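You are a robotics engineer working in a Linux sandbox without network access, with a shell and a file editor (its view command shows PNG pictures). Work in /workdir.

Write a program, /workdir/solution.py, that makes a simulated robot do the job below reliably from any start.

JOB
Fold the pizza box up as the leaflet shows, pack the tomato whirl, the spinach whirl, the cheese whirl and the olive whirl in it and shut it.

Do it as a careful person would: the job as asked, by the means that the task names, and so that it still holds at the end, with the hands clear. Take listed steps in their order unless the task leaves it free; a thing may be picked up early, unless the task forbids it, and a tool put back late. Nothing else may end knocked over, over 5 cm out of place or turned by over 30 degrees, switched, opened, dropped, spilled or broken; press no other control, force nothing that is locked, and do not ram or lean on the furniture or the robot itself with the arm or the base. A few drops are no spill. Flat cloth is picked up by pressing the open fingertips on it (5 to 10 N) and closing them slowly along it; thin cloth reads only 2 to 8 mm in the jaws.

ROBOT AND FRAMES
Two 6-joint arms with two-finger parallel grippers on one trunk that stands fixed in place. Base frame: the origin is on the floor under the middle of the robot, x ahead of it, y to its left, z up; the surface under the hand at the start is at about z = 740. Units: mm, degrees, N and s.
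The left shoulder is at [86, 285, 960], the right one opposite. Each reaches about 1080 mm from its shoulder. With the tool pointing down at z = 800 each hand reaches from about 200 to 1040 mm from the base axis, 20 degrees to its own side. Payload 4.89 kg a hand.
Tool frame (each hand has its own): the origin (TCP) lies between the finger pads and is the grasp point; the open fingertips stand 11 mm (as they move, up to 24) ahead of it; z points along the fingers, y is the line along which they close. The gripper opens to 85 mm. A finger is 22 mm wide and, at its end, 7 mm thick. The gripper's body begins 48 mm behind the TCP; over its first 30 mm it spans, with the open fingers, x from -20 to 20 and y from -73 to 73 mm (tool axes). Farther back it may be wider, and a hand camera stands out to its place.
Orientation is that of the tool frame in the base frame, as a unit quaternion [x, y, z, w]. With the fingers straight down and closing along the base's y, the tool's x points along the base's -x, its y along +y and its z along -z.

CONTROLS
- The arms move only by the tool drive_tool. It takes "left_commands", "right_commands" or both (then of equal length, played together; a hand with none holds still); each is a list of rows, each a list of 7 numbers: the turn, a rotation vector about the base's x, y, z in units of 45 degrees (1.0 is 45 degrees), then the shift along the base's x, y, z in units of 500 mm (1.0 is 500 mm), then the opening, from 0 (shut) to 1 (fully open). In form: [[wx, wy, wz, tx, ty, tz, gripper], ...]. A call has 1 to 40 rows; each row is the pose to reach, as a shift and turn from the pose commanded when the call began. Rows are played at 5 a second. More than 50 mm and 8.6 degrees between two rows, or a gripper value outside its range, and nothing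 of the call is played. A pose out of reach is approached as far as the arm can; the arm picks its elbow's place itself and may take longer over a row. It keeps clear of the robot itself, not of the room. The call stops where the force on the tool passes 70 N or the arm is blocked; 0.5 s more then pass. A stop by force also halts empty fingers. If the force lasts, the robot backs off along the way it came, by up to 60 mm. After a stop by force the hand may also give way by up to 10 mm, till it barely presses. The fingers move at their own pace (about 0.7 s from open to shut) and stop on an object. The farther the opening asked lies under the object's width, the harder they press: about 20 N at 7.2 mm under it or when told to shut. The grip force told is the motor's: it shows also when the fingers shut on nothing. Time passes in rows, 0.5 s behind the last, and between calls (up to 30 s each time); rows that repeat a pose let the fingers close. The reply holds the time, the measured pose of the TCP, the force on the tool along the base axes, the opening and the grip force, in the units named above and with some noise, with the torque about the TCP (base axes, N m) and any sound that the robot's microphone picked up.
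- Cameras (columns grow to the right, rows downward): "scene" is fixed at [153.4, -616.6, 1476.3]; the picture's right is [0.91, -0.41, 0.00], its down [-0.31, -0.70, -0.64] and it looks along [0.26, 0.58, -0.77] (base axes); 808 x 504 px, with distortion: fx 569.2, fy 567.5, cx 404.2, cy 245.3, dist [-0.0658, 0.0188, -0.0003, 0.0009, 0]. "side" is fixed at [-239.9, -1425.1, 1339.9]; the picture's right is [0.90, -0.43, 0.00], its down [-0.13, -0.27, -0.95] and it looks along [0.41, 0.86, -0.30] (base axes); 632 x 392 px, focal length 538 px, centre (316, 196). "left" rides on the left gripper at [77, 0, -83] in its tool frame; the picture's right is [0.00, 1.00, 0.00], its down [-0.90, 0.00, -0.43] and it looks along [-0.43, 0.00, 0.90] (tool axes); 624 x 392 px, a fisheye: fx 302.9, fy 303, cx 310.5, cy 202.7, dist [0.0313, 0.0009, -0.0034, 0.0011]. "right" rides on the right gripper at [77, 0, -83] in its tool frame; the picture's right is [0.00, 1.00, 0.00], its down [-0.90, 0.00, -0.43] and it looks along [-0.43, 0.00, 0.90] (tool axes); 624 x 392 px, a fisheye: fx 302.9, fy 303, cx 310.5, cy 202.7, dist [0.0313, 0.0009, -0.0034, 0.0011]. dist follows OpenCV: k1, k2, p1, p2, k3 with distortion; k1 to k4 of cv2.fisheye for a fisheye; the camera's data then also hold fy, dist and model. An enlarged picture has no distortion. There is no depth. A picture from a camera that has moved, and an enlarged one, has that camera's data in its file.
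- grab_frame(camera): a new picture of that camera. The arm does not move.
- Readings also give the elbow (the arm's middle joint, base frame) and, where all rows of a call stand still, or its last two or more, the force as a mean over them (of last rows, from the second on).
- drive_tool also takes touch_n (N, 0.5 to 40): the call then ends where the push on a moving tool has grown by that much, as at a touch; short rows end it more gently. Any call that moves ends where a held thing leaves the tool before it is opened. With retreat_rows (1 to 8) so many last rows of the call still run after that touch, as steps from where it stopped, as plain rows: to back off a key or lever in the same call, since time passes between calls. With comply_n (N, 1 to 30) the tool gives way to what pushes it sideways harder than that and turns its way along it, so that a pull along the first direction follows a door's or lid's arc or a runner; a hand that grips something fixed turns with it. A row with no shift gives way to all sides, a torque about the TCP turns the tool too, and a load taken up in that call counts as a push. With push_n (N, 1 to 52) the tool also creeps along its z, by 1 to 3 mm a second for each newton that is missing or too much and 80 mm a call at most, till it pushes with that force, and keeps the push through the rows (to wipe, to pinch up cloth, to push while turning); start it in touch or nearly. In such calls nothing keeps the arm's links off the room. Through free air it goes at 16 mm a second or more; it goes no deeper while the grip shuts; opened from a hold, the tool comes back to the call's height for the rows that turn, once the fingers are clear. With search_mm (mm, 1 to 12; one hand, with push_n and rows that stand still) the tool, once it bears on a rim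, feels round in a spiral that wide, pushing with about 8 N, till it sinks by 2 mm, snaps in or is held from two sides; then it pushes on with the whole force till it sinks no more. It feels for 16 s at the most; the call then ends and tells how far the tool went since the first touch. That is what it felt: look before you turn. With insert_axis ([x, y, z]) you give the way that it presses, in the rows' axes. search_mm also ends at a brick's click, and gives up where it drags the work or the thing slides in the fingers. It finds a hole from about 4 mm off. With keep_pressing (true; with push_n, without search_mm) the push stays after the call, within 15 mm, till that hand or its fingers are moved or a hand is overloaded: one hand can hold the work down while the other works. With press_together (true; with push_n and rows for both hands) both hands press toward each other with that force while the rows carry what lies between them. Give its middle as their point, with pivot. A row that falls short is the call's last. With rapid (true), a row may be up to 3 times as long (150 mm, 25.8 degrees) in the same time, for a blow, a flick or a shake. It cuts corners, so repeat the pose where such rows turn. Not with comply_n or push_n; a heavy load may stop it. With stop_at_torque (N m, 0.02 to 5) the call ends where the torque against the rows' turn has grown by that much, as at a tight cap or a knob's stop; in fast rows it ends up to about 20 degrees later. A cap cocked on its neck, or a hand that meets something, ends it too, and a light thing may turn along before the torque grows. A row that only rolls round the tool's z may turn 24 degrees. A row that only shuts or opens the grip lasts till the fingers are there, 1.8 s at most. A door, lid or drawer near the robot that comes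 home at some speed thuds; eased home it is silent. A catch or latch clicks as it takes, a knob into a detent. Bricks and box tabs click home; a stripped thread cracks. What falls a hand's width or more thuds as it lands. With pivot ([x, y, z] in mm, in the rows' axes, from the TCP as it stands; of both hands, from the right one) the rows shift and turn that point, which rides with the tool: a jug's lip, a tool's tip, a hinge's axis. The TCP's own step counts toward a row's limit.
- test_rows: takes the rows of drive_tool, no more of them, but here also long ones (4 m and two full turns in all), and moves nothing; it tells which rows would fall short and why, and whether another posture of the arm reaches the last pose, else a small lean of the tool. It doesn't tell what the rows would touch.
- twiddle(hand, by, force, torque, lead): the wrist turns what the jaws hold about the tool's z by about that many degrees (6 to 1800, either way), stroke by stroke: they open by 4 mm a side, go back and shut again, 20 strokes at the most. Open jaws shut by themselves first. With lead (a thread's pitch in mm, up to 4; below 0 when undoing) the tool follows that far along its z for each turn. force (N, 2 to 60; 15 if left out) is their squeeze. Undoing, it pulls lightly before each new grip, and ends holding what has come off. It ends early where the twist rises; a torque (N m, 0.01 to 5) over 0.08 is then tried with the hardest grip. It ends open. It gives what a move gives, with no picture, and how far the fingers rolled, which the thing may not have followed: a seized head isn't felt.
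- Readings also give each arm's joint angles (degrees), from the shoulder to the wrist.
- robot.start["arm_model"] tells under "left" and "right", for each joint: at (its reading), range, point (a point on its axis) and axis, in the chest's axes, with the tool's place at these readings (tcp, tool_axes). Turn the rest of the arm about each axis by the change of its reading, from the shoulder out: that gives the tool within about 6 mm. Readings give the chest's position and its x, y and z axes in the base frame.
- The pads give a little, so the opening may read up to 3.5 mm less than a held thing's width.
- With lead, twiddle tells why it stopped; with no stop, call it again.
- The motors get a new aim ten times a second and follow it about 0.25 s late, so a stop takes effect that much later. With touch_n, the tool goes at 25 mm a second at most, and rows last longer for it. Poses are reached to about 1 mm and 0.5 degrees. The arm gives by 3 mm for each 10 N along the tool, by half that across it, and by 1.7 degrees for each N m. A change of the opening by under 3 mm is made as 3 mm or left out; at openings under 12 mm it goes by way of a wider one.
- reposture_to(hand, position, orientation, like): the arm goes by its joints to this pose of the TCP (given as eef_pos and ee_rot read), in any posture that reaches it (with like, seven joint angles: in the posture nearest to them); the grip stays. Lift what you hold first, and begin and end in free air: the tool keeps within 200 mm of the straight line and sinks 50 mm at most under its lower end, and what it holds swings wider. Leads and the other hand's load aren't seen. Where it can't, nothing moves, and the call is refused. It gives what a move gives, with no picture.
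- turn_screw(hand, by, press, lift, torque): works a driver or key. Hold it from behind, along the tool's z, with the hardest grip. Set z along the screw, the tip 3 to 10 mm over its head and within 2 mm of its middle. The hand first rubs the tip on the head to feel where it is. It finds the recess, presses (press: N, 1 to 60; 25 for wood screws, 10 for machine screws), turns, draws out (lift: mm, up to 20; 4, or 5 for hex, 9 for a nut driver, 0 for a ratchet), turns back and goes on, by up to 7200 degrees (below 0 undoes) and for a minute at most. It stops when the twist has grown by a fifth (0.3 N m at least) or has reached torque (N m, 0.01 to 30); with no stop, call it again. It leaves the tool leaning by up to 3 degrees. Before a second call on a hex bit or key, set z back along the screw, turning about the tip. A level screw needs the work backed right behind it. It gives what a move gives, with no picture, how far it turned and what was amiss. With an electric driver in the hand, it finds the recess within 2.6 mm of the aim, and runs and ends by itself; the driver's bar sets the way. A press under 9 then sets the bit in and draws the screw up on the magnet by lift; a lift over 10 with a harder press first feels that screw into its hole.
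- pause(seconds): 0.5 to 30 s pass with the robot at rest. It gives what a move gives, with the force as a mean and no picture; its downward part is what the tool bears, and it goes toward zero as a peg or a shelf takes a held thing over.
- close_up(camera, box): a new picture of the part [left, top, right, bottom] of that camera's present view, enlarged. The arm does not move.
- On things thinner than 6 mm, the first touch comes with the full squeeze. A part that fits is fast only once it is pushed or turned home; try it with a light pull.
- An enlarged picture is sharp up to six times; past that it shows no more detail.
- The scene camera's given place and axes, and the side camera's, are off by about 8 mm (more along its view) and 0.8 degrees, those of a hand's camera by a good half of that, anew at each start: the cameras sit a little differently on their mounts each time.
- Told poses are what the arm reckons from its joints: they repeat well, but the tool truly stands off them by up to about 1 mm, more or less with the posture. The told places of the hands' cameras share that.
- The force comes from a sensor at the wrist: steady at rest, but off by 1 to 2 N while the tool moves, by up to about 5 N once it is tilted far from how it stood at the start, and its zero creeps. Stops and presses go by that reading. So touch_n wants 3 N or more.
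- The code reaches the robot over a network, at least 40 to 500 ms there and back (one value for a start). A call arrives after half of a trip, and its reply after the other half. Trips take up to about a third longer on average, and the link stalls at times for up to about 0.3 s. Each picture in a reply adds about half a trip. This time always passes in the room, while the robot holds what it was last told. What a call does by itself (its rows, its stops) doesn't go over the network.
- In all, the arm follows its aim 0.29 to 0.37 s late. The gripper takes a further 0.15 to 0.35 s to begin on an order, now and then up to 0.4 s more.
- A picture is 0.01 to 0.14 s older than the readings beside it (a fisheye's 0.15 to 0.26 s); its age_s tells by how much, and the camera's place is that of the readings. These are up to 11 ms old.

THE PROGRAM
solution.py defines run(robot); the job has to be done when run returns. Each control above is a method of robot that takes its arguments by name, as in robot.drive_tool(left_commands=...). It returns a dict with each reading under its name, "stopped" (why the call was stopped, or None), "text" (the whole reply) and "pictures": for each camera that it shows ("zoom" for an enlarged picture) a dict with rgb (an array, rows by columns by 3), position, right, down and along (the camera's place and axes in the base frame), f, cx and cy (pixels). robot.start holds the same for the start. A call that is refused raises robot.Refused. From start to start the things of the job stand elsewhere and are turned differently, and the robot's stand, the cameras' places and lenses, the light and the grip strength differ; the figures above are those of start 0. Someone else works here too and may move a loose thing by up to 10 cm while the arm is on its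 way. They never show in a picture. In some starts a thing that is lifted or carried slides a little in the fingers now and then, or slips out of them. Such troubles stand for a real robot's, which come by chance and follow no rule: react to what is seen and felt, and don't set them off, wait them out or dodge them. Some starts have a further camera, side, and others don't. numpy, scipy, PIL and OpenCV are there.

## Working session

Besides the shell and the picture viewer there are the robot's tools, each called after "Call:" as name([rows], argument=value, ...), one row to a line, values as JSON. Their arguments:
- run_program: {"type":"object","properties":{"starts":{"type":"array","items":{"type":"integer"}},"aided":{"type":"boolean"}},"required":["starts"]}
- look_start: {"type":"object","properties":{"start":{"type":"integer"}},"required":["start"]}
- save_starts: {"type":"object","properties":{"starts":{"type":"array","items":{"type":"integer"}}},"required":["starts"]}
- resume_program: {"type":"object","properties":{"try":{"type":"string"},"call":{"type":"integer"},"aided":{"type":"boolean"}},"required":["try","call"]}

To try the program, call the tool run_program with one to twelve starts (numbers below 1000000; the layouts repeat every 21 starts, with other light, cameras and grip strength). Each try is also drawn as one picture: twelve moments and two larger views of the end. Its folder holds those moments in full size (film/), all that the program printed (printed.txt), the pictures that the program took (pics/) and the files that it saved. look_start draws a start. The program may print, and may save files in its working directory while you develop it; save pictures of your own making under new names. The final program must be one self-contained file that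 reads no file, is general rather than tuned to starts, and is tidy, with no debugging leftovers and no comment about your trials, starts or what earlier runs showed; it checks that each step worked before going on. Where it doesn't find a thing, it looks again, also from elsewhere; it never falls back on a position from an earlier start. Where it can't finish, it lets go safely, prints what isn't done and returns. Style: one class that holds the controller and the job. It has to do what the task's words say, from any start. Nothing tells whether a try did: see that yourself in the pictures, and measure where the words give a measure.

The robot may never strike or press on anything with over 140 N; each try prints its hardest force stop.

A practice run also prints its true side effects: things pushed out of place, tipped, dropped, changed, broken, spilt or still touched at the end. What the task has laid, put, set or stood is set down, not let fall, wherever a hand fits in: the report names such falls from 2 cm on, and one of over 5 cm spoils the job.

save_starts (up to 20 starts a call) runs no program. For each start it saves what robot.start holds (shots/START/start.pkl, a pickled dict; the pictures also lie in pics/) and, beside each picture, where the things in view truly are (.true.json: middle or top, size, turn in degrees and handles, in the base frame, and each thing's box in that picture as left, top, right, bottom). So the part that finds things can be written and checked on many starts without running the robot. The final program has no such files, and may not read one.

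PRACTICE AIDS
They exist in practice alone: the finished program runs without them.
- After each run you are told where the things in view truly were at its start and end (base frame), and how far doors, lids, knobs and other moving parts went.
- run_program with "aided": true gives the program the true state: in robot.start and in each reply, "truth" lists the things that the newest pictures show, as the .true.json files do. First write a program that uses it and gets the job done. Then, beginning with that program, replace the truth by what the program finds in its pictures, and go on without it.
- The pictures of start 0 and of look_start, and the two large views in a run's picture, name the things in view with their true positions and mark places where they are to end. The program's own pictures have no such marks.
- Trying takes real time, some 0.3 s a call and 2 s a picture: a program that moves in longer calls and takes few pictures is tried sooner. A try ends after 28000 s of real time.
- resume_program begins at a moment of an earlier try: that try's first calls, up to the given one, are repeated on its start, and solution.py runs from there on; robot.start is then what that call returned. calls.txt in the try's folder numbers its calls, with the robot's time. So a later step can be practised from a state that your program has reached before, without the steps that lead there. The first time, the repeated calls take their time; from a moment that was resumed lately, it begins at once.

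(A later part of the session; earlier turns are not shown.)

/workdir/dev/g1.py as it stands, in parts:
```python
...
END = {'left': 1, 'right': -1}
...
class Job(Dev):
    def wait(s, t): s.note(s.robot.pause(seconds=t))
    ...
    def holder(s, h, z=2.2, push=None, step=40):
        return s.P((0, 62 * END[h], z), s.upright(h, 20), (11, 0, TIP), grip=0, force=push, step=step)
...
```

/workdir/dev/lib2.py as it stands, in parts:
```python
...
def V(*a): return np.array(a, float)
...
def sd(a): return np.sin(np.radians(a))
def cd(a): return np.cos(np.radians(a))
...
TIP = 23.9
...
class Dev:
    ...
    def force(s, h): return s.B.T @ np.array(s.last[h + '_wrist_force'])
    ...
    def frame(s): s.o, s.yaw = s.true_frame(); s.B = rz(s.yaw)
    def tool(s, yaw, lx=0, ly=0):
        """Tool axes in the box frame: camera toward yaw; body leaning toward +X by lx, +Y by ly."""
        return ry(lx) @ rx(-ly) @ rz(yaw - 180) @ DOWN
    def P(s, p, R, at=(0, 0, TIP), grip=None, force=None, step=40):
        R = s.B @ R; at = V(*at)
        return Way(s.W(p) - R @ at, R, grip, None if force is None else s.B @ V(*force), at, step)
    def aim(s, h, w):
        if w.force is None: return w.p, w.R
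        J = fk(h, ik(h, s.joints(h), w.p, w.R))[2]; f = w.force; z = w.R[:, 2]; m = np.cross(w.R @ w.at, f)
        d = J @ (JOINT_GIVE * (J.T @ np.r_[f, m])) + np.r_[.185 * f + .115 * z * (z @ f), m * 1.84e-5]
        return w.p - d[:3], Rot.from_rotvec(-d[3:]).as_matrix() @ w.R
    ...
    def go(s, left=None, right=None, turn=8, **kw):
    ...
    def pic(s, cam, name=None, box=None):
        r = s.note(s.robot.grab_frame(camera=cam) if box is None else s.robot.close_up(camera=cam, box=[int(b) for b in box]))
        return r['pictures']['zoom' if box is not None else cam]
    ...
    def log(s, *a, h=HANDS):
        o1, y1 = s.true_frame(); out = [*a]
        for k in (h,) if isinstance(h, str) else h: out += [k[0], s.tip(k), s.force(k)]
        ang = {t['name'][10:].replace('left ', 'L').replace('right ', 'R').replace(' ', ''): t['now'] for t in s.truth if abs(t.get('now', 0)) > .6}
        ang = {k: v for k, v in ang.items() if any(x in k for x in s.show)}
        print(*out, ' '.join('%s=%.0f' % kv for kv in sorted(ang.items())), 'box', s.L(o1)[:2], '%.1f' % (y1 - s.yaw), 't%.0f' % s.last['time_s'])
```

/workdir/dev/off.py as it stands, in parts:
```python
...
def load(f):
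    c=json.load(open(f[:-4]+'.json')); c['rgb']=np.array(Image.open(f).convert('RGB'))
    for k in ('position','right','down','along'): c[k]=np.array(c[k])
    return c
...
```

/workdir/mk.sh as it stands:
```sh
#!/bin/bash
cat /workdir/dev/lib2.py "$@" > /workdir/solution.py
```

Call:
resume_program(try="019_start5", call=34, aided=true)

```text
start 5: the program ran to its end; ended at 137 s after 11 calls; force stops 0; side effects: pizza box is still touched; pizza box inner is still touched; picture: runs/021_start5/film.png
truly, at the start (base frame, mm): pizza box middle [621.0, -59.0, 741.0], turned 176.0 degrees; tomato whirl middle [577.0, 349.0, 761.0], turned 125.0 degrees; pizza box inside top [621.0, -61.0, 743.0], turned 176.0 degrees; spinach whirl middle [626.0, 279.0, 761.0], turned -165.0 degrees; cheese whirl middle [651.0, 401.0, 761.0], turned -95.0 degrees; olive whirl middle [700.0, 330.0, 761.0], turned -25.0 degrees; cooling board middle [638.0, 340.0, 745.0], turned 125.0 degrees; pizza box right side middle [516.0, -52.0, 741.0], turned to 0.0 degrees (shut 90.0, open 0.0); pizza box right back ear middle [509.0, -162.0, 741.0], turned to 0.0 degrees (shut 90.0, open 0.0); pizza box back wall middle [614.0, -170.0, 741.0], turned to -0.0 degrees (shut 90.0, open 0.0); pizza box right front ear middle [524.0, 60.0, 741.0], turned to -0.0 degrees (shut 90.0, open 0.0); pizza box front wall middle [629.0, 51.0, 741.0], turned to -0.0 degrees (shut 90.0, open 0.0); pizza box wall top middle [631.0, 78.0, 741.0], turned to -0.0 degrees (shut 90.0, open 0.0); pizza box left side middle [727.0, -67.0, 741.0], turned to 0.0 degrees (shut 90.0, open 0.0); pizza box inner wall middle [633.0, 105.0, 741.0], turned to 0.0 degrees (shut 90.0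, open 0.0); pizza box left back ear middle [719.0, -177.0, 741.0], turned to 0.0 degrees (shut 90.0, open 0.0)
truly, at the end (base frame, mm): pizza box middle [621.0, -59.0, 741.0], turned 176.0 degrees; tomato whirl middle [577.0, 349.0, 761.0], turned 125.0 degrees; pizza box inside top [621.0, -60.0, 743.0], turned 176.0 degrees; spinach whirl middle [626.0, 279.0, 761.0], turned -165.0 degrees; cheese whirl middle [651.0, 401.0, 761.0], turned -95.0 degrees; olive whirl middle [700.0, 330.0, 761.0], turned -25.0 degrees; pizza box inner wall middle [625.0, 0.0, 795.0], turned to 69.5 degrees (shut 90.0, open 0.0); pizza box back wall middle [613.0, -169.0, 742.0], turned to 0.5 degrees (shut 90.0, open 0.0); pizza box right back ear middle [555.0, -141.0, 770.0], turned to 81.5 degrees (shut 90.0, open 0.0); pizza box wall top middle [627.0, 25.0, 793.0], turned to 20.4 degrees (shut 90.0, open 0.0); pizza box left back ear middle [675.0, -150.0, 770.0], turned to 80.8 degrees (shut 90.0, open 0.0); pizza box left front ear middle [684.0, 17.0, 771.0], turned to 95.2 degrees (shut 90.0, open 0.0); pizza box left side middle [707.0, -65.0, 765.0], turned to 78.9 degrees (shut 90.0, open 0.0); pizza box front wall middle [627.0, 27.0, 766.0], turned to 91.4 degrees (shut 90.0, open 0.0); pizza box right side middle [535.0, -53.0, 765.0], turned to 79.0 degrees (shut 90.0, open 0.0); pizza box right front ear middle [569.0, 25.0, 771.0], turned to 95.7 degrees (shut 90.0, open 0.0)
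truly, parts that move: pizza box right side turns from 90 (shut) to 0 (open) degrees: 0 at the start, 0 to 136 on the way, 79 at the end; pizza box right back ear turns from 90 (shut) to 0 (open) degrees: 0 at the start, -3 to 141.2 on the way, 81.5 at the end; pizza box back wall turns from 90 (shut) to 0 (open) degrees: -0 at the start, -0 to 0.5 on the way, 0.5 at the end; pizza box right front ear turns from 90 (shut) to 0 (open) degrees: -0 at the start, -3.1 to 141.5 on the way, 95.7 at the end; pizza box front wall turns from 90 (shut) to 0 (open) degrees: -0 at the start, -0 to 95 on the way, 91.4 at the end; pizza box wall top turns from 90 (shut) to 0 (open) degrees: -0 at the start, -0 to 26.5 on the way, 20.4 at the end; pizza box left side turns from 90 (shut) to 0 (open) degrees: 0 at the start, 0 to 136.5 on the way, 78.9 at the end; pizza box inner wall turns from 90 (shut) to 0 (open) degrees: 0 at the start, 0 to 69.5 on the way, 69.5 at the end
up l [41.9 88.6 93.2] [-0.2  1.  -0.4] Lfrontear=89 Lside=77 Rfrontear=89 Rside=77 frontwall=87 innerwall=3 walltop=4 box [-0.1  0.1] 0.1 t126
lean l [41.6 58.  93.3] [-1.   3.2  0.4] Lfrontear=113 Lside=77 Rfrontear=112 Rside=76 frontwall=95 innerwall=13 walltop=15 box [-0.1  0.1] 0.1 t128
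over l [41.9 44.8 93.5] [0.4 0.8 2.7] Lfrontear=114 Lside=76 Rfrontear=113 Rside=76 frontwall=95 innerwall=12 walltop=22 box [-0.1  0.1] 0.1 t129
bend 35 l [42.  58.9 94.8] [-1.6 -2.1  7.1] Lfrontear=94 Lside=76 Rfrontear=94 Rside=76 frontwall=91 innerwall=13 walltop=24 box [-0.1  0.1] 0.1 t131
bend 45 l [41.8 52.2 89.2] [-1.2 -1.8  6.9] Lfrontear=96 Lside=77 Rfrontear=96 Rside=77 frontwall=91 innerwall=20 walltop=26 box [-0.1  0.1] 0.1 t132
bend 55 l [42.  46.4 81.8] [-1.5 -1.4  5.8] Lfrontear=96 Lside=77 Rfrontear=96 Rside=77 frontwall=91 innerwall=33 walltop=25 box [-0.1  0.1] 0.1 t133
bend 65 l [41.7 42.1 74. ] [-2.3 -0.5  4.6] Lfrontear=96 Lside=78 Rfrontear=96 Rside=78 frontwall=92 innerwall=45 walltop=23 box [-0.1  0.1] 0.1 t134
bend 75 l [41.9 39.3 64.9] [-0.9 -0.6  4.3] Lfrontear=96 Lside=78 Rfrontear=96 Rside=78 frontwall=92 innerwall=56 walltop=23 box [-0.1  0.1] 0.1 t136
bend 85 l [42.  38.3 56.5] [-0.7  2.6  5.5] Lfrontear=95 Lside=79 Rfrontear=96 Rside=79 frontwall=91 innerwall=70 walltop=20 box [-0.1  0.1] 0.1 t137
```

```bash
cd /workdir && cat > dev/h3.py <<'EOF'
class Job(Job):
    def roll2(s):
        RL, RR, RB = s.tool(90, 10, 0), s.tool(-90, -18, -18), s.tool(90, 10, 20); xl, xr = 42, -46
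        def Lp(y, z, f=None, step=40, R=RB): return s.P((xl, y, z), R, (-11, 0, TIP), 0, f, step)
        def Rp(y, z, f=None, step=40): return s.P((xr, y, z), RR, (-11, 0, TIP), 0, f, step)
        s.go(right=[s.holder('right', 70), Rp(0, 90), Rp(52, 80), Rp(52, 61, (0, 0, 4), 6)]); s.log('take')
        s.go(left=[Lp(32, 72, R=RL), Lp(100, 72), Lp(100, 40), Lp(88, 40, (0, 2, 0), 6)]); s.log('back')
        def B(a, f=6): return Rp(79.6 - 31 * cd(a) - 1.5 * sd(a), 49.5 - 31 * sd(a) + 1.5 * cd(a), (0, -f * sd(a), f * cd(a)), 6)
        for a in range(0, 91, 10):
            s.go(right=[B(a)], left=[Lp(88, 40, (0, 6 * sd(a), 0))]); s.log('down', a)
            if np.abs(s.force('right')).max() > 25: return
        s.go(right=[B(90, 16)._replace(step=2)], left=[Lp(88, 40, (0, 16, 0))]); s.log('home')
        s.wait(2)
        s.go(right=[Rp(50, 20, step=10)], left=[Lp(88, 40)]); s.log('off')
        s.go(right=[Rp(30, 60), s.holder('right', 150)], left=[Lp(100, 45), Lp(120, 150)]); s.log('free'); s.pic('left'); s.pic('right')
def run(robot):
    d = Job(robot); d.pic('scene'); d.frame(); d.show = ['side', 'front', 'wall']
    d.cmd['right'] = d.aim('right', d.holder('right', push=(0, 0, 42)))
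    d.roll2()
EOF
./mk.sh dev/g1.py dev/h3.py; tail -3 runs/021_start5/calls.txt
```

```text
43 135.7 s drive_tool
44 137.0 s drive_tool
45 137.2 s grab_frame
```

Call:
resume_program(try="021_start5", call=44, aided=true)

```text
start 5: the program ran to its end; ended at 164 s after 19 calls; force stops 0; side effects: none; picture: runs/022_start5/film.png
truly, at the start (base frame, mm): pizza box middle [621.0, -59.0, 741.0], turned 176.0 degrees; tomato whirl middle [577.0, 349.0, 761.0], turned 125.0 degrees; pizza box inside top [621.0, -61.0, 743.0], turned 176.0 degrees; spinach whirl middle [626.0, 279.0, 761.0], turned -165.0 degrees; cheese whirl middle [651.0, 401.0, 761.0], turned -95.0 degrees; olive whirl middle [700.0, 330.0, 761.0], turned -25.0 degrees; cooling board middle [638.0, 340.0, 745.0], turned 125.0 degrees; pizza box right side middle [516.0, -52.0, 741.0], turned to 0.0 degrees (shut 90.0, open 0.0); pizza box right back ear middle [509.0, -162.0, 741.0], turned to 0.0 degrees (shut 90.0, open 0.0); pizza box back wall middle [614.0, -170.0, 741.0], turned to -0.0 degrees (shut 90.0, open 0.0); pizza box right front ear middle [524.0, 60.0, 741.0], turned to -0.0 degrees (shut 90.0, open 0.0); pizza box front wall middle [629.0, 51.0, 741.0], turned to -0.0 degrees (shut 90.0, open 0.0); pizza box wall top middle [631.0, 78.0, 741.0], turned to -0.0 degrees (shut 90.0, open 0.0); pizza box left side middle [727.0, -67.0, 741.0], turned to 0.0 degrees (shut 90.0, open 0.0); pizza box inner wall middle [633.0, 105.0, 741.0], turned to 0.0 degrees (shut 90.0, open 0.0); pizza box left back ear middle [719.0, -177.0, 741.0], turned to 0.0 degrees (shut 90.0, open 0.0)
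truly, at the end (base frame, mm): pizza box middle [579.0, -58.0, 741.0], turned 148.0 degrees; tomato whirl middle [577.0, 349.0, 761.0], turned 125.0 degrees; pizza box inside top [578.0, -59.0, 743.0], turned 148.0 degrees; spinach whirl middle [626.0, 279.0, 761.0], turned -165.0 degrees; cheese whirl middle [651.0, 401.0, 761.0], turned -95.0 degrees; pizza box inner wall middle [634.0, 29.0, 803.0], turned to 69.0 degrees (shut 90.0, open 0.0); pizza box wall top middle [642.0, 42.0, 783.0], turned to 12.9 degrees (shut 90.0, open 0.0); pizza box left side middle [651.0, -103.0, 765.0], turned to 80.3 degrees (shut 90.0, open 0.0); pizza box left back ear middle [582.0, -163.0, 770.0], turned to 80.6 degrees (shut 90.0, open 0.0); pizza box front wall middle [633.0, 28.0, 761.0], turned to 52.2 degrees (shut 90.0, open 0.0); pizza box left front ear middle [674.0, -14.0, 770.0], turned to 82.1 degrees (shut 90.0, open 0.0); pizza box right front ear middle [577.0, 47.0, 770.0], turned to 81.9 degrees (shut 90.0, open 0.0); pizza box right back ear middle [482.0, -99.0, 770.0], turned to 81.3 degrees (shut 90.0, open 0.0); pizza box back wall middle [520.0, -151.0, 741.0], turned to 0.0 degrees (shut 90.0, open 0.0); pizza box right side middle [507.0, -12.0, 765.0], turned to 80.0 degrees (shut 90.0, open 0.0); box leaflet middle [927.0, 86.0, 873.0], turned -84.0 degrees
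truly, parts that move: pizza box right side turns from 90 (shut) to 0 (open) degrees: 0 at the start, 0 to 85.7 on the way, 80 at the end; pizza box right back ear turns from 90 (shut) to 0 (open) degrees: 0 at the start, 0 to 81.5 on the way, 81.3 at the end; pizza box back wall turns from 90 (shut) to 0 (open) degrees: -0 at the start, -0 to 0.5 on the way, 0 at the end; pizza box right front ear turns from 90 (shut) to 0 (open) degrees: -0 at the start, -0 to 113.2 on the way, 81.9 at the end; pizza box front wall turns from 90 (shut) to 0 (open) degrees: -0 at the start, -0 to 95 on the way, 52.2 at the end; pizza box wall top turns from 90 (shut) to 0 (open) degrees: -0 at the start, -0 to 29.3 on the way, 12.9 at the end; pizza box left side turns from 90 (shut) to 0 (open) degrees: 0 at the start, 0 to 85.7 on the way, 80.3 at the end; pizza box inner wall turns from 90 (shut) to 0 (open) degrees: 0 at the start, 0 to 117.3 on the way, 69 at the end
8] -0.5 t144
down 0 l [42.1 87.5 38.1] [ 1.  -1.8  0.4] r [-45.8  49.6  51.1] [1.3 1.6 8.7] Lfrontear=93 Lside=80 Rfrontear=94 Rside=80 frontwall=91 innerwall=87 walltop=16 box [ 0.1 -0.8] -0.5 t145
down 10 l [41.1 87.6 38.2] [ 0.4 -2.4 -0.4] r [-46.   49.7  43.9] [ 1.2 -0.1  5.5] Lfrontear=92 Lside=82 Rfrontear=92 Rside=82 frontwall=91 innerwall=92 walltop=20 box [ 0.1 -0.8] -0.5 t146
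down 20 l [41.5 86.7 38.5] [ 0.7 -0.9 -0.1] r [-46.   51.2  40.5] [ 1.3 -2.   8.9] Lfrontear=92 Lside=82 Rfrontear=92 Rside=82 frontwall=91 innerwall=97 walltop=20 box [ 0.1 -0.8] -0.5 t148
down 30 l [41.5 86.7 38.5] [ 1.  -0.  -0.2] r [-45.7  52.7  37.2] [ 0.9 -2.4 12.1] Lfrontear=92 Lside=83 Rfrontear=92 Rside=83 frontwall=91 innerwall=101 walltop=22 box [ 0.1 -0.8] -0.5 t149
down 40 l [41.5 86.7 38.4] [ 2.4  1.7 -0.1] r [-45.7  55.1  33.3] [ 1.  -6.2 12.3] Lfrontear=91 Lside=84 Rfrontear=91 Rside=84 frontwall=90 innerwall=106 walltop=25 box [-0.1 -0.8] -0.5 t150
down 50 l [41.3 86.1 38.8] [ 2.2  0.3 -0.1] r [-46.3  59.1  29.5] [ 0.3 -5.5 12.6] Lfrontear=90 Lside=84 Rfrontear=90 Rside=84 frontwall=90 innerwall=109 walltop=29 box [-2.2 -0.6] -2.1 t151
down 60 l [40.9 85.6 38.5] [ 0.8 -1.3 -0.5] r [-46.4  64.7  22.2] [ 0.4 -3.1  3.9] Lfrontear=90 Lside=85 Rfrontear=90 Rside=85 frontwall=89 innerwall=112 walltop=29 box [-11.1   3.6] -9.1 t152
down 70 l [41.  85.9 38.5] [ 0.9 -0.5 -0.4] r [-46.1  69.1  21.1] [ 1.1 -3.8  4.1] Lfrontear=90 Lside=85 Rfrontear=90 Rside=85 frontwall=89 innerwall=114 walltop=29 box [-12.8   5.1] -10.9 t153
down 80 l [41.  85.8 38.6] [ 0.5 -0.2 -0.2] r [-46.4  74.2  19. ] [ 0.9 -3.2  3.1] Lfrontear=90 Lside=86 Rfrontear=90 Rside=86 frontwall=89 innerwall=116 walltop=29 box [-16.8   8.4] -14.8 t154
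down 90 l [41.  85.7 38.5] [ 0.6 -0.6 -0.5] r [-46.5  80.2  18.5] [ 1.  -2.5  1.7] Lfrontear=90 Lside=86 Rfrontear=90 Rside=86 frontwall=89 innerwall=116 walltop=28 box [-23.2  13.2] -20.0 t155
home l [41.1 81.1 38.8] [ 1.6 -0.9  0.3] r [-46.2  83.8  19.3] [ 0.5 -2.9  0.7] Lfrontear=90 Lside=86 Rfrontear=90 Rside=86 frontwall=89 innerwall=117 walltop=26 box [-30.6  15.7] -27.0 t156
off l [41.5 87.4 37.7] [ 0.9 -2.5  0. ] r [-46.3  50.2  20.1] [ 1.2 -0.8 -0.7] Lfrontear=82 Lside=80 Rfrontear=82 Rside=80 frontwall=55 innerwall=69 walltop=13 box [-42.   -1.8] -28.0 t162
free l [ 42.  119.5 148. ] [ 0.6 -1.4 -0.9] r [ -0.  -61.8 150.1] [-0.1 -1.1  0.3] Lfrontear=82 Lside=80 Rfrontear=82 Rside=80 frontwall=52 innerwall=69 walltop=13 box [-42.   -1.8] -28.0 t164
```

```bash
cd /workdir
cat > dev/g2.py <<'EOF'
class Job(Job):
    def roll(s, W=80):
        RL, RR, RB = s.tool(90, 12, 0), s.tool(-90, -15, -18), s.tool(90, 12, 0); xl, xr = 44, -44
        def Lp(y, z, f=None, step=40, at=-11): return s.P((xl, y, z), RL, (at, 5.5 * np.sign(RL[0, 1]), TIP), 0, f, step)
        def Rp(y, z, f=None, step=40): return s.P((xr, y, z), RR, (-11, 0, TIP), 0, f, step)
        s.go(left=[Lp(175, 120), Lp(175, 55)] + [Lp(88 + 103 * cd(a), 103 * sd(a) - 10) for a in range(45, 91, 9)]); s.log('up', h='left')
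        s.go(left=[Lp(76, 96, (0, 3, 0), 8), Lp(58, 96, (0, 3, 3), 8), Lp(43, 96, (0, 3, 5), 6)]); s.log('over', h='left')
        c = V(86.5 + 48 * cd(W), 1.5 + 48 * sd(W))
        def E(a): return Lp(c[0] - 54.5 * sd(a), c[1] + 54.5 * cd(a) + 1.5 * sd(a), (0, -2, 4.5 / sd(a)), 6, -3)
        for a in (33, 45, 55, 65, 75, 85):
            s.go(left=[E(a)]); s.log('bend', a, h='left')
        s.go(right=[s.holder('right', 70), Rp(0, 90), Rp(58, 80), Rp(58, 60, (0, 0, 4), 6)]); s.log('take')
        s.go(right=[Rp(52, 56, (0, 0, 5), 4)], left=[Lp(35, 68)]); s.log('in')
        s.go(left=[Lp(76, 68), Lp(76, 58)]); s.go(left=[Lp(76, 51, (0, 0, 25), 3)]); s.log('top')
def run(robot):
    d = Job(robot); d.pic('scene'); d.frame(); d.show = ['side', 'front', 'wall']
    d.cmd['right'] = d.aim('right', d.holder('right', push=(0, 0, 42)))
    d.roll()
EOF
./mk.sh dev/g1.py dev/g2.py
```

```text
(no output)
```

Call:
resume_program(try="019_start5", call=34, aided=true)

```text
start 5: the program ran to its end; ended at 146 s after 13 calls; force stops 0; side effects: pizza box roll is still touched; pizza box inner is still touched; picture: runs/023_start5/film.png
truly, at the start (base frame, mm): pizza box middle [621.0, -59.0, 741.0], turned 176.0 degrees; tomato whirl middle [577.0, 349.0, 761.0], turned 125.0 degrees; pizza box inside top [621.0, -61.0, 743.0], turned 176.0 degrees; spinach whirl middle [626.0, 279.0, 761.0], turned -165.0 degrees; cheese whirl middle [651.0, 401.0, 761.0], turned -95.0 degrees; olive whirl middle [700.0, 330.0, 761.0], turned -25.0 degrees; cooling board middle [638.0, 340.0, 745.0], turned 125.0 degrees; pizza box right side middle [516.0, -52.0, 741.0], turned to 0.0 degrees (shut 90.0, open 0.0); pizza box right back ear middle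 [509.0, -162.0, 741.0], turned to 0.0 degrees (shut 90.0, open 0.0); pizza box back wall middle [614.0, -170.0, 741.0], turned to -0.0 degrees (shut 90.0, open 0.0); pizza box right front ear middle [524.0, 60.0, 741.0], turned to -0.0 degrees (shut 90.0, open 0.0); pizza box front wall middle [629.0, 51.0, 741.0], turned to -0.0 degrees (shut 90.0, open 0.0); pizza box wall top middle [631.0, 78.0, 741.0], turned to -0.0 degrees (shut 90.0, open 0.0); pizza box left side middle [727.0, -67.0, 741.0], turned to 0.0 degrees (shut 90.0, open 0.0); pizza box inner wall middle [633.0, 105.0, 741.0], turned to 0.0 degrees (shut 90.0, open 0.0); pizza box left back ear middle [719.0, -177.0, 741.0], turned to 0.0 degrees (shut 90.0, open 0.0)
truly, at the end (base frame, mm): pizza box middle [621.0, -58.0, 741.0], turned 176.0 degrees; tomato whirl middle [577.0, 349.0, 761.0], turned 125.0 degrees; pizza box inside top [620.0, -60.0, 743.0], turned 176.0 degrees; spinach whirl middle [626.0, 279.0, 761.0], turned -165.0 degrees; cheese whirl middle [651.0, 401.0, 761.0], turned -95.0 degrees; olive whirl middle [700.0, 330.0, 761.0], turned -25.0 degrees; pizza box wall top middle [627.0, 28.0, 790.0], turned to 88.4 degrees (shut 90.0, open 0.0); pizza box left front ear middle [679.0, 13.0, 765.0], turned to 104.8 degrees (shut 90.0, open 0.0); pizza box inner wall middle [625.0, 1.0, 788.0], turned to 11.5 degrees (shut 90.0, open 0.0); pizza box right front ear middle [573.0, 21.0, 765.0], turned to 105.2 degrees (shut 90.0, open 0.0); pizza box front wall middle [627.0, 30.0, 766.0], turned to 85.6 degrees (shut 90.0, open 0.0); pizza box right side middle [539.0, -53.0, 766.0], turned to 90.1 degrees (shut 90.0, open 0.0); pizza box left side middle [702.0, -64.0, 766.0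], turned to 90.0 degrees (shut 90.0, open 0.0); pizza box right back ear middle [560.0, -141.0, 765.0], turned to 81.5 degrees (shut 90.0, open 0.0); pizza box left back ear middle [669.0, -150.0, 765.0], turned to 80.8 degrees (shut 90.0, open 0.0); pizza box back wall middle [613.0, -169.0, 742.0], turned to 0.3 degrees (shut 90.0, open 0.0)
truly, parts that move: pizza box right side turns from 90 (shut) to 0 (open) degrees: 0 at the start, 0 to 90.1 on the way, 90.1 at the end; pizza box right back ear turns from 90 (shut) to 0 (open) degrees: 0 at the start, 0 to 81.5 on the way, 81.5 at the end; pizza box back wall turns from 90 (shut) to 0 (open) degrees: -0 at the start, -0 to 0.5 on the way, 0.3 at the end; pizza box right front ear turns from 90 (shut) to 0 (open) degrees: -0 at the start, -0 to 111.5 on the way, 105.2 at the end; pizza box front wall turns from 90 (shut) to 0 (open) degrees: -0 at the start, -0 to 94.7 on the way, 85.6 at the end; pizza box wall top turns from 90 (shut) to 0 (open) degrees: -0 at the start, -0 to 88.4 on the way, 88.4 at the end; pizza box left side turns from 90 (shut) to 0 (open) degrees: 0 at the start, 0 to 90 on the way, 90 at the end; pizza box inner wall turns from 90 (shut) to 0 (open) degrees: 0 at the start, 0 to 27.3 on the way, 11.5 at the end
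up l [44.1 88.1 93.5] [0.1 0.5 0.1] Lfrontear=89 Lside=77 Rfrontear=89 Rside=77 frontwall=87 innerwall=4 walltop=4 box [-0.1  0.1] 0.1 t126
over l [44.  42.3 94.7] [-0.5  1.8  2.1] Lfrontear=112 Lside=77 Rfrontear=112 Rside=76 frontwall=95 innerwall=12 walltop=20 box [-0.1  0.1] 0.1 t129
bend 33 l [44.1 65.2 94.2] [-0.9 -1.8  7.2] Lfrontear=86 Lside=77 Rfrontear=86 Rside=76 frontwall=78 innerwall=15 walltop=34 box [-0.1  0.1] 0.1 t130
bend 45 l [44.2 56.9 87. ] [-0.9 -0.5  4.5] Lfrontear=86 Lside=77 Rfrontear=86 Rside=76 frontwall=77 innerwall=15 walltop=46 box [-0.1  0.1] 0.1 t131
bend 55 l [44.4 50.5 80.4] [-0.  -1.1  5.1] Lfrontear=88 Lside=77 Rfrontear=88 Rside=77 frontwall=78 innerwall=15 walltop=54 box [-0.1  0.1] 0.1 t133
bend 65 l [44.2 45.9 73.1] [-1.6 -1.6  4.9] Lfrontear=92 Lside=79 Rfrontear=92 Rside=79 frontwall=79 innerwall=15 walltop=63 box [-0.1  0.1] 0.1 t134
bend 75 l [43.9 42.1 65. ] [-1.2 -2.8  6.2] Lfrontear=95 Lside=82 Rfrontear=96 Rside=81 frontwall=79 innerwall=17 walltop=70 box [-0.1  0.1] 0.1 t135
bend 85 l [44.2 40.5 56. ] [ 0.9 -2.6  6.3] Lfrontear=96 Lside=84 Rfrontear=96 Rside=84 frontwall=79 innerwall=27 walltop=70 box [-0.1  0.1] 0.1 t137
take l [44.4 41.4 52.8] [-0.2 -0.9  2. ] r [-43.8  58.4  58.4] [ 2.  -1.   2.4] Lfrontear=96 Lside=86 Rfrontear=96 Rside=86 frontwall=79 innerwall=27 walltop=75 box [-0.1  0.3] 0.2 t140
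in l [45.  35.5 68.7] [-0.  -0.8 -0.3] r [-44.5  52.4  53.6] [ 2.1 -0.5  2.4] Lfrontear=104 Lside=88 Rfrontear=105 Rside=88 frontwall=86 innerwall=26 walltop=75 box [-0.3  0.5] 0.2 t142
top l [43.3 76.1 50.5] [-2.4  0.1 24.2] r [-45.   52.1  53.1] [ 1.7 -1.8  1.1] Lfrontear=105 Lside=90 Rfrontear=105 Rside=90 frontwall=86 innerwall=12 walltop=88 box [-0.3  0.5] 0.2 t146
```

```bash
cd /workdir && cat > dev/h3.py <<'EOF'
class Job(Job):
    def roll2(s):
        RL, RR, RB = s.tool(90, 10, 0), s.tool(-90, -10, -27), s.tool(90, 0, 10); xl, xr = 42, -42
        def Lp(y, z, f=None, step=40, R=RB, x=xr, at=0): return s.P((x, y, z), R, (at, 0, TIP), 0, f, step)
        def Rp(y, z, f=None, step=40): return s.P((xr, y, z), RR, (-11, 0, TIP), 0, f, step)
        s.go(right=[s.holder('right', 70), Rp(0, 90), Rp(54, 80), Rp(54, 62, (0, 0, 4), 6)]); s.log('take')
        s.go(left=[Lp(40, 72, R=RL, x=xl), Lp(100, 75, x=xl), Lp(100, 75), Lp(84, 66)]); s.log('back')
        def B(a, f=6): return Rp(79.6 - 31 * cd(a) - 1.5 * sd(a), 49.5 - 31 * sd(a) + 1.5 * cd(a), (0, -f * sd(a), f * cd(a)), 6)
        s.go(left=[Lp(84, 56, (0, 0, 8), 4)]); s.log('top')
        for a in range(0, 91, 10):
            s.go(right=[B(a)], left=[Lp(84, np.interp(a, (0, 30, 60), (56, 55, 51)), (0, 6 * sd(a), np.interp(a, (0, 40), (8, 20))))]); s.log('down', a)
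            if np.abs(s.force('right')).max() > 35: return
        s.go(right=[B(90, 14)._replace(step=2)], left=[Lp(84, 51, (0, 8, 30))]); s.log('home')
        s.wait(2)
        s.go(right=[Rp(50, 20, step=10)], left=[Lp(84, 51, (0, 0, 20))]); s.log('off')
        s.go(right=[Rp(30, 60), s.holder('right', 150)], left=[Lp(84, 70), Lp(120, 150)]); s.log('free'); s.pic('left'); s.pic('right')
def run(robot):
    d = Job(robot); d.pic('scene'); d.frame(); d.show = ['side', 'front', 'wall']
    d.cmd['right'] = d.aim('right', d.holder('right', push=(0, 0, 42)))
    d.roll2()
EOF
./mk.sh dev/g1.py dev/h3.py
```

```text
(no output)
```

Call:
resume_program(try="021_start5", call=44, aided=true)

```text
start 5: the program ran to its end; ended at 166 s after 20 calls; force stops 0; side effects: none; picture: runs/024_start5/film.png
truly, at the start (base frame, mm): pizza box middle [621.0, -59.0, 741.0], turned 176.0 degrees; tomato whirl middle [577.0, 349.0, 761.0], turned 125.0 degrees; pizza box inside top [621.0, -61.0, 743.0], turned 176.0 degrees; spinach whirl middle [626.0, 279.0, 761.0], turned -165.0 degrees; cheese whirl middle [651.0, 401.0, 761.0], turned -95.0 degrees; olive whirl middle [700.0, 330.0, 761.0], turned -25.0 degrees; cooling board middle [638.0, 340.0, 745.0], turned 125.0 degrees; pizza box right side middle [516.0, -52.0, 741.0], turned to 0.0 degrees (shut 90.0, open 0.0); pizza box right back ear middle [509.0, -162.0, 741.0], turned to 0.0 degrees (shut 90.0, open 0.0); pizza box back wall middle [614.0, -170.0, 741.0], turned to -0.0 degrees (shut 90.0, open 0.0); pizza box right front ear middle [524.0, 60.0, 741.0], turned to -0.0 degrees (shut 90.0, open 0.0); pizza box front wall middle [629.0, 51.0, 741.0], turned to -0.0 degrees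 (shut 90.0, open 0.0); pizza box wall top middle [631.0, 78.0, 741.0], turned to -0.0 degrees (shut 90.0, open 0.0); pizza box left side middle [727.0, -67.0, 741.0], turned to 0.0 degrees (shut 90.0, open 0.0); pizza box inner wall middle [633.0, 105.0, 741.0], turned to 0.0 degrees (shut 90.0, open 0.0); pizza box left back ear middle [719.0, -177.0, 741.0], turned to 0.0 degrees (shut 90.0, open 0.0)
truly, at the end (base frame, mm): pizza box middle [620.0, -58.0, 742.0], turned 175.0 degrees; tomato whirl middle [577.0, 349.0, 761.0], turned 125.0 degrees; pizza box inside top [620.0, -59.0, 743.0], turned 175.0 degrees; spinach whirl middle [626.0, 279.0, 761.0], turned -165.0 degrees; cheese whirl middle [651.0, 401.0, 761.0], turned -95.0 degrees; olive whirl middle [700.0, 330.0, 761.0], turned -25.0 degrees; pizza box inner wall middle [628.0, 36.0, 797.0], turned to 62.5 degrees (shut 90.0, open 0.0); pizza box wall top middle [630.0, 58.0, 783.0], turned to 39.2 degrees (shut 90.0, open 0.0); pizza box right front ear middle [571.0, 34.0, 770.0], turned to 81.9 degrees (shut 90.0, open 0.0); pizza box front wall middle [629.0, 43.0, 761.0], turned to 52.4 degrees (shut 90.0, open 0.0); pizza box left back ear middle [672.0, -150.0, 770.0], turned to 80.7 degrees (shut 90.0, open 0.0); pizza box right back ear middle [554.0, -140.0, 770.0], turned to 81.4 degrees (shut 90.0, open 0.0); pizza box left front ear middle [684.0, 24.0, 770.0], turned to 82.2 degrees (shut 90.0, open 0.0); pizza box back wall middle [611.0, -168.0, 742.0], turned to -0.1 degrees (shut 90.0, open 0.0); pizza box left side middle [706.0, -65.0, 765.0], turned to 80.3 degrees (shut 90.0, open 0.0); pizza box right side middle [535.0, -51.0, 765.0], turned to 80.1 degrees (shut 90.0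, open 0.0)
truly, parts that move: pizza box right side turns from 90 (shut) to 0 (open) degrees: 0 at the start, 0 to 88.2 on the way, 80.1 at the end; pizza box right back ear turns from 90 (shut) to 0 (open) degrees: 0 at the start, 0 to 81.5 on the way, 81.4 at the end; pizza box back wall turns from 90 (shut) to 0 (open) degrees: -0 at the start, -0.4 to 0.5 on the way, -0.1 at the end; pizza box right front ear turns from 90 (shut) to 0 (open) degrees: -0 at the start, -0 to 95.7 on the way, 81.9 at the end; pizza box front wall turns from 90 (shut) to 0 (open) degrees: -0 at the start, -0 to 91.4 on the way, 52.4 at the end; pizza box wall top turns from 90 (shut) to 0 (open) degrees: -0 at the start, -0 to 70.9 on the way, 39.2 at the end; pizza box left side turns from 90 (shut) to 0 (open) degrees: 0 at the start, 0 to 88.3 on the way, 80.3 at the end; pizza box inner wall turns from 90 (shut) to 0 (open) degrees: 0 at the start, 0 to 107.9 on the way, 62.5 at the end
.8  83.6  56.5] [-2.2 -0.6 14.2] r [-42.8  49.3  50.3] [ 0.8 -0.5  6.1] Lfrontear=93 Lside=81 Rfrontear=94 Rside=81 frontwall=91 innerwall=88 walltop=18 box [ 0.4 -0.2] -0.2 t147
down 10 l [-42.8  83.2  56.2] [-2.1 -2.1 18.7] r [-43.1  49.6  44.1] [ 0.9 -0.5  5.5] Lfrontear=93 Lside=82 Rfrontear=93 Rside=82 frontwall=91 innerwall=90 walltop=22 box [ 0.4 -0.4] -0.2 t148
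down 20 l [-42.8  83.1  56.1] [-2.5 -1.2 21.4] r [-42.9  50.5  40.6] [ 0.8 -1.2  8.7] Lfrontear=92 Lside=82 Rfrontear=92 Rside=82 frontwall=91 innerwall=93 walltop=24 box [ 0.4 -0.4] -0.2 t149
down 30 l [-42.8  82.9  56. ] [-2.3  1.3 25.8] r [-42.9  52.1  37.3] [-1.8 -4.8 10.7] Lfrontear=92 Lside=83 Rfrontear=92 Rside=83 frontwall=91 innerwall=97 walltop=25 box [ 0.4 -0.4] -0.2 t150
down 40 l [-42.5  83.2  55.9] [-1.2  2.2 30.1] r [-42.5  54.6  33.8] [-1.9 -8.5 12.6] Lfrontear=91 Lside=83 Rfrontear=91 Rside=83 frontwall=90 innerwall=101 walltop=28 box [ 0.4 -0.2] -0.2 t151
down 50 l [-42.8  83.9  55.8] [-1.9  3.5 34.5] r [-42.8  57.6  30.5] [-1.2 -9.4 13.6] Lfrontear=90 Lside=84 Rfrontear=90 Rside=84 frontwall=89 innerwall=104 walltop=33 box [ 0.4 -0.2] -0.2 t152
down 60 l [-42.7  83.7  55.5] [-3.5  5.5 36. ] r [-42.8  61.5  26.7] [ -0.8 -12.4  11.2] Lfrontear=89 Lside=85 Rfrontear=89 Rside=85 frontwall=89 innerwall=106 walltop=40 box [ 0.4 -0.2] -0.2 t153
down 70 l [-42.7  82.8  54.9] [-3.8  3.5 35.4] r [-42.6  65.9  22.4] [ -0.  -12.5   7.6] Lfrontear=89 Lside=86 Rfrontear=89 Rside=86 frontwall=89 innerwall=107 walltop=48 box [ 0.4 -0.2] -0.2 t154
down 80 l [-42.5  81.9  54.2] [-3.2  0.6 33.5] r [-42.5  70.6  19.2] [  0.3 -11.4   3.3] Lfrontear=90 Lside=87 Rfrontear=90 Rside=87 frontwall=89 innerwall=108 walltop=57 box [ 0.4 -0.2] -0.2 t156
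down 90 l [-42.7  80.8  52.9] [-2.5 -2.9 29.6] r [-41.5  76.9  19.3] [ 4.9 -9.   2.7] Lfrontear=90 Lside=88 Rfrontear=90 Rside=88 frontwall=90 innerwall=107 walltop=70 box [0.4 0. ] -0.2 t157
home l [-42.7  80.8  52.8] [-2.3  1.5 40.2] r [-41.8  77.7  19.5] [  5.2 -16.8   2.2] Lfrontear=90 Lside=88 Rfrontear=90 Rside=88 frontwall=90 innerwall=106 walltop=70 box [-0.   0.2] -0.5 t158
off l [-42.6  81.5  52.8] [-2.2 -6.2 30. ] r [-41.9  50.3  20.2] [1.3 0.1 2.3] Lfrontear=90 Lside=88 Rfrontear=90 Rside=88 frontwall=90 innerwall=106 walltop=71 box [-0.   0.4] -0.5 t162
free l [-42.5 119.7 147.7] [-0.3 -1.7 -0.5] r [  0.6 -61.3 149.5] [-0.2 -0.9  0.5] Lfrontear=82 Lside=80 Rfrontear=82 Rside=80 frontwall=52 innerwall=62 walltop=39 box [-0.7  1. ] -0.8 t165
```

```bash
cd /workdir && tail -9 runs/024_start5/calls.txt; python3 - <<'EOF'
import json,glob
f=glob.glob('shots/5/*scene*.true.json')+glob.glob('shots/5/pics/*scene*.true.json')
d=json.load(open(f[0]))
d=d if isinstance(d,list) else d.get('things',d)
for t in d:
    if any(k in t['name'] for k in ('inner','top','front wall','left front')): print(t)
EOF
```

```text
56 154.4 s drive_tool
57 155.5 s drive_tool
58 156.6 s drive_tool
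59 157.9 s drive_tool
60 160.6 s pause
61 162.2 s drive_tool
62 165.2 s drive_tool
63 165.4 s grab_frame
64 165.7 s grab_frame
{'name': 'pizza box front wall', 'centre': [629.0, 51.0, 741.0], 'moves': 'turns', 'axis': [1.0, -0.07, 0.0], 'pivot': [627.0, 27.0, 741.0], 'now': -0.0, 'shut_open': [90.0, 0.0], 'box': [372, 225, 452, 259]}
{'name': 'pizza box wall top', 'centre': [631.0, 78.0, 741.0], 'moves': 'turns', 'axis': [1.0, -0.07, 0.0], 'pivot': [631.0, 75.0, 741.0], 'now': -0.0, 'shut_open': [90.0, 0.0], 'box': [373, 225, 441, 244]}
{'name': 'pizza box inner wall', 'centre': [633.0, 105.0, 741.0], 'handles': [[634.0, 121.0, 741.0]], 'moves': 'turns', 'axis': [1.0, -0.07, 0.0], 'pivot': [631.0, 82.0, 741.0], 'now': 0.0, 'shut_open': [90.0, 0.0], 'box': [368, 213, 439, 243]}
```

View /workdir/runs/024_start5/film.png

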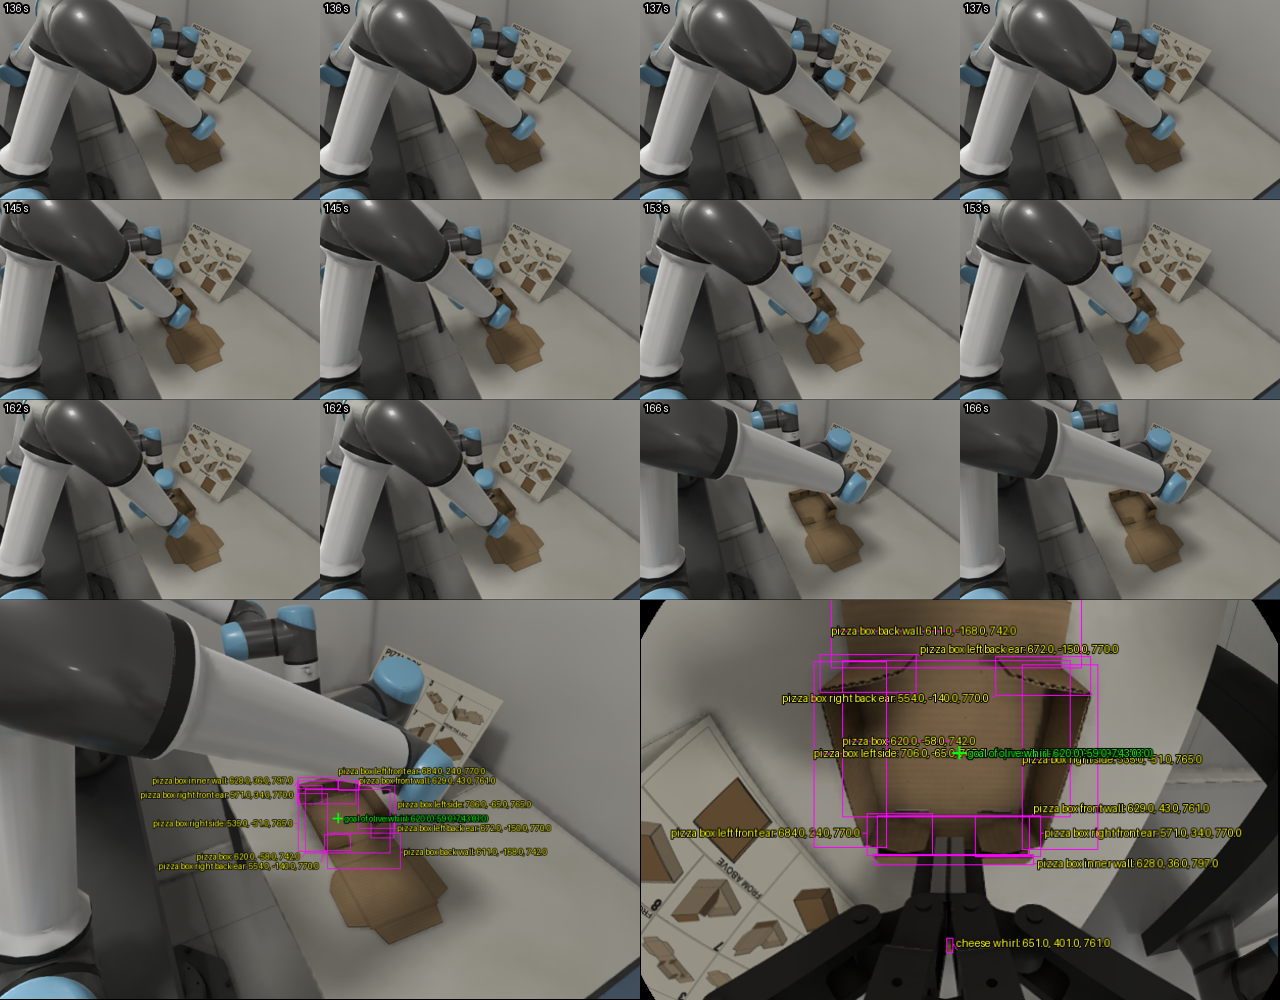

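```bash
cd /workdir && cat > dev/h3.py <<'EOF'
class Job(Job):
    def roll2(s):
        RL, RR = s.tool(90, 10, 0), s.tool(-90, -12, -22); xl, xr = 42, -42
        def Lp(y, z, f=None, step=40, lean=35): return s.P((xr, y, z), s.tool(90, 0, lean), (0, 0, TIP), 0, f, step)
        def Rp(y, z, f=None, step=40): return s.P((xr, y, z), RR, (-11, 0, TIP), 0, f, step)
        s.go(right=[s.holder('right', 70), Rp(0, 90), Rp(54, 80), Rp(54, 61, (0, 0, 4), 6)]); s.log('take')
        s.go(left=[s.P((xl, 40, 72), RL), s.P((xl, 100, 78), RL), Lp(100, 72), Lp(92, 58)]); s.log('back')
        def B(a, f=6): return Rp(79.6 - 33 * cd(a) - 1.5 * sd(a), 49.5 - 33 * sd(a) + 1.5 * cd(a), (0, -f * sd(a), f * cd(a)), 6)
        s.go(left=[Lp(88.5, 54, (0, 2, 3), 4)]); s.log('top')
        for a in range(0, 91, 10):
            f = np.interp(a, (0, 40, 70, 90), (6, 12, 12, 12))
            s.go(right=[B(a, f)], left=[Lp(88, np.interp(a, (0, 40, 70), (54, 53, 50)), (0, f * sd(a), 4 + 8 * sd(a)))]); s.log('down', a)
            if np.abs(s.force('right')).max() > 35: return
        for lean, fz in ((22, 18), (10, 25)):
            s.go(right=[B(90, 10)], left=[Lp(88, 50.5, (0, 9, fz), lean=lean)]); s.log('press', lean)
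        s.go(right=[Rp(50, 20, step=10)], left=[Lp(88, 50.5, (0, 0, 25), lean=10)]); s.log('off')
        s.go(right=[Rp(20, 40)], left=[Lp(88, 51, (0, 0, 35), lean=0)]); s.log('flat')
        s.go(right=[Rp(20, 60), s.holder('right', 150)], left=[Lp(88, 70, lean=0), Lp(120, 150, lean=0)]); s.log('free'); s.pic('left'); s.pic('right')
def run(robot):
    d = Job(robot); d.pic('scene'); d.frame(); d.show = ['Lside', 'Lfront', 'wall']
    d.cmd['right'] = d.aim('right', d.holder('right', push=(0, 0, 42)))
    d.roll2()
EOF
./mk.sh dev/g1.py dev/h3.py
```

```text
(no output)
```

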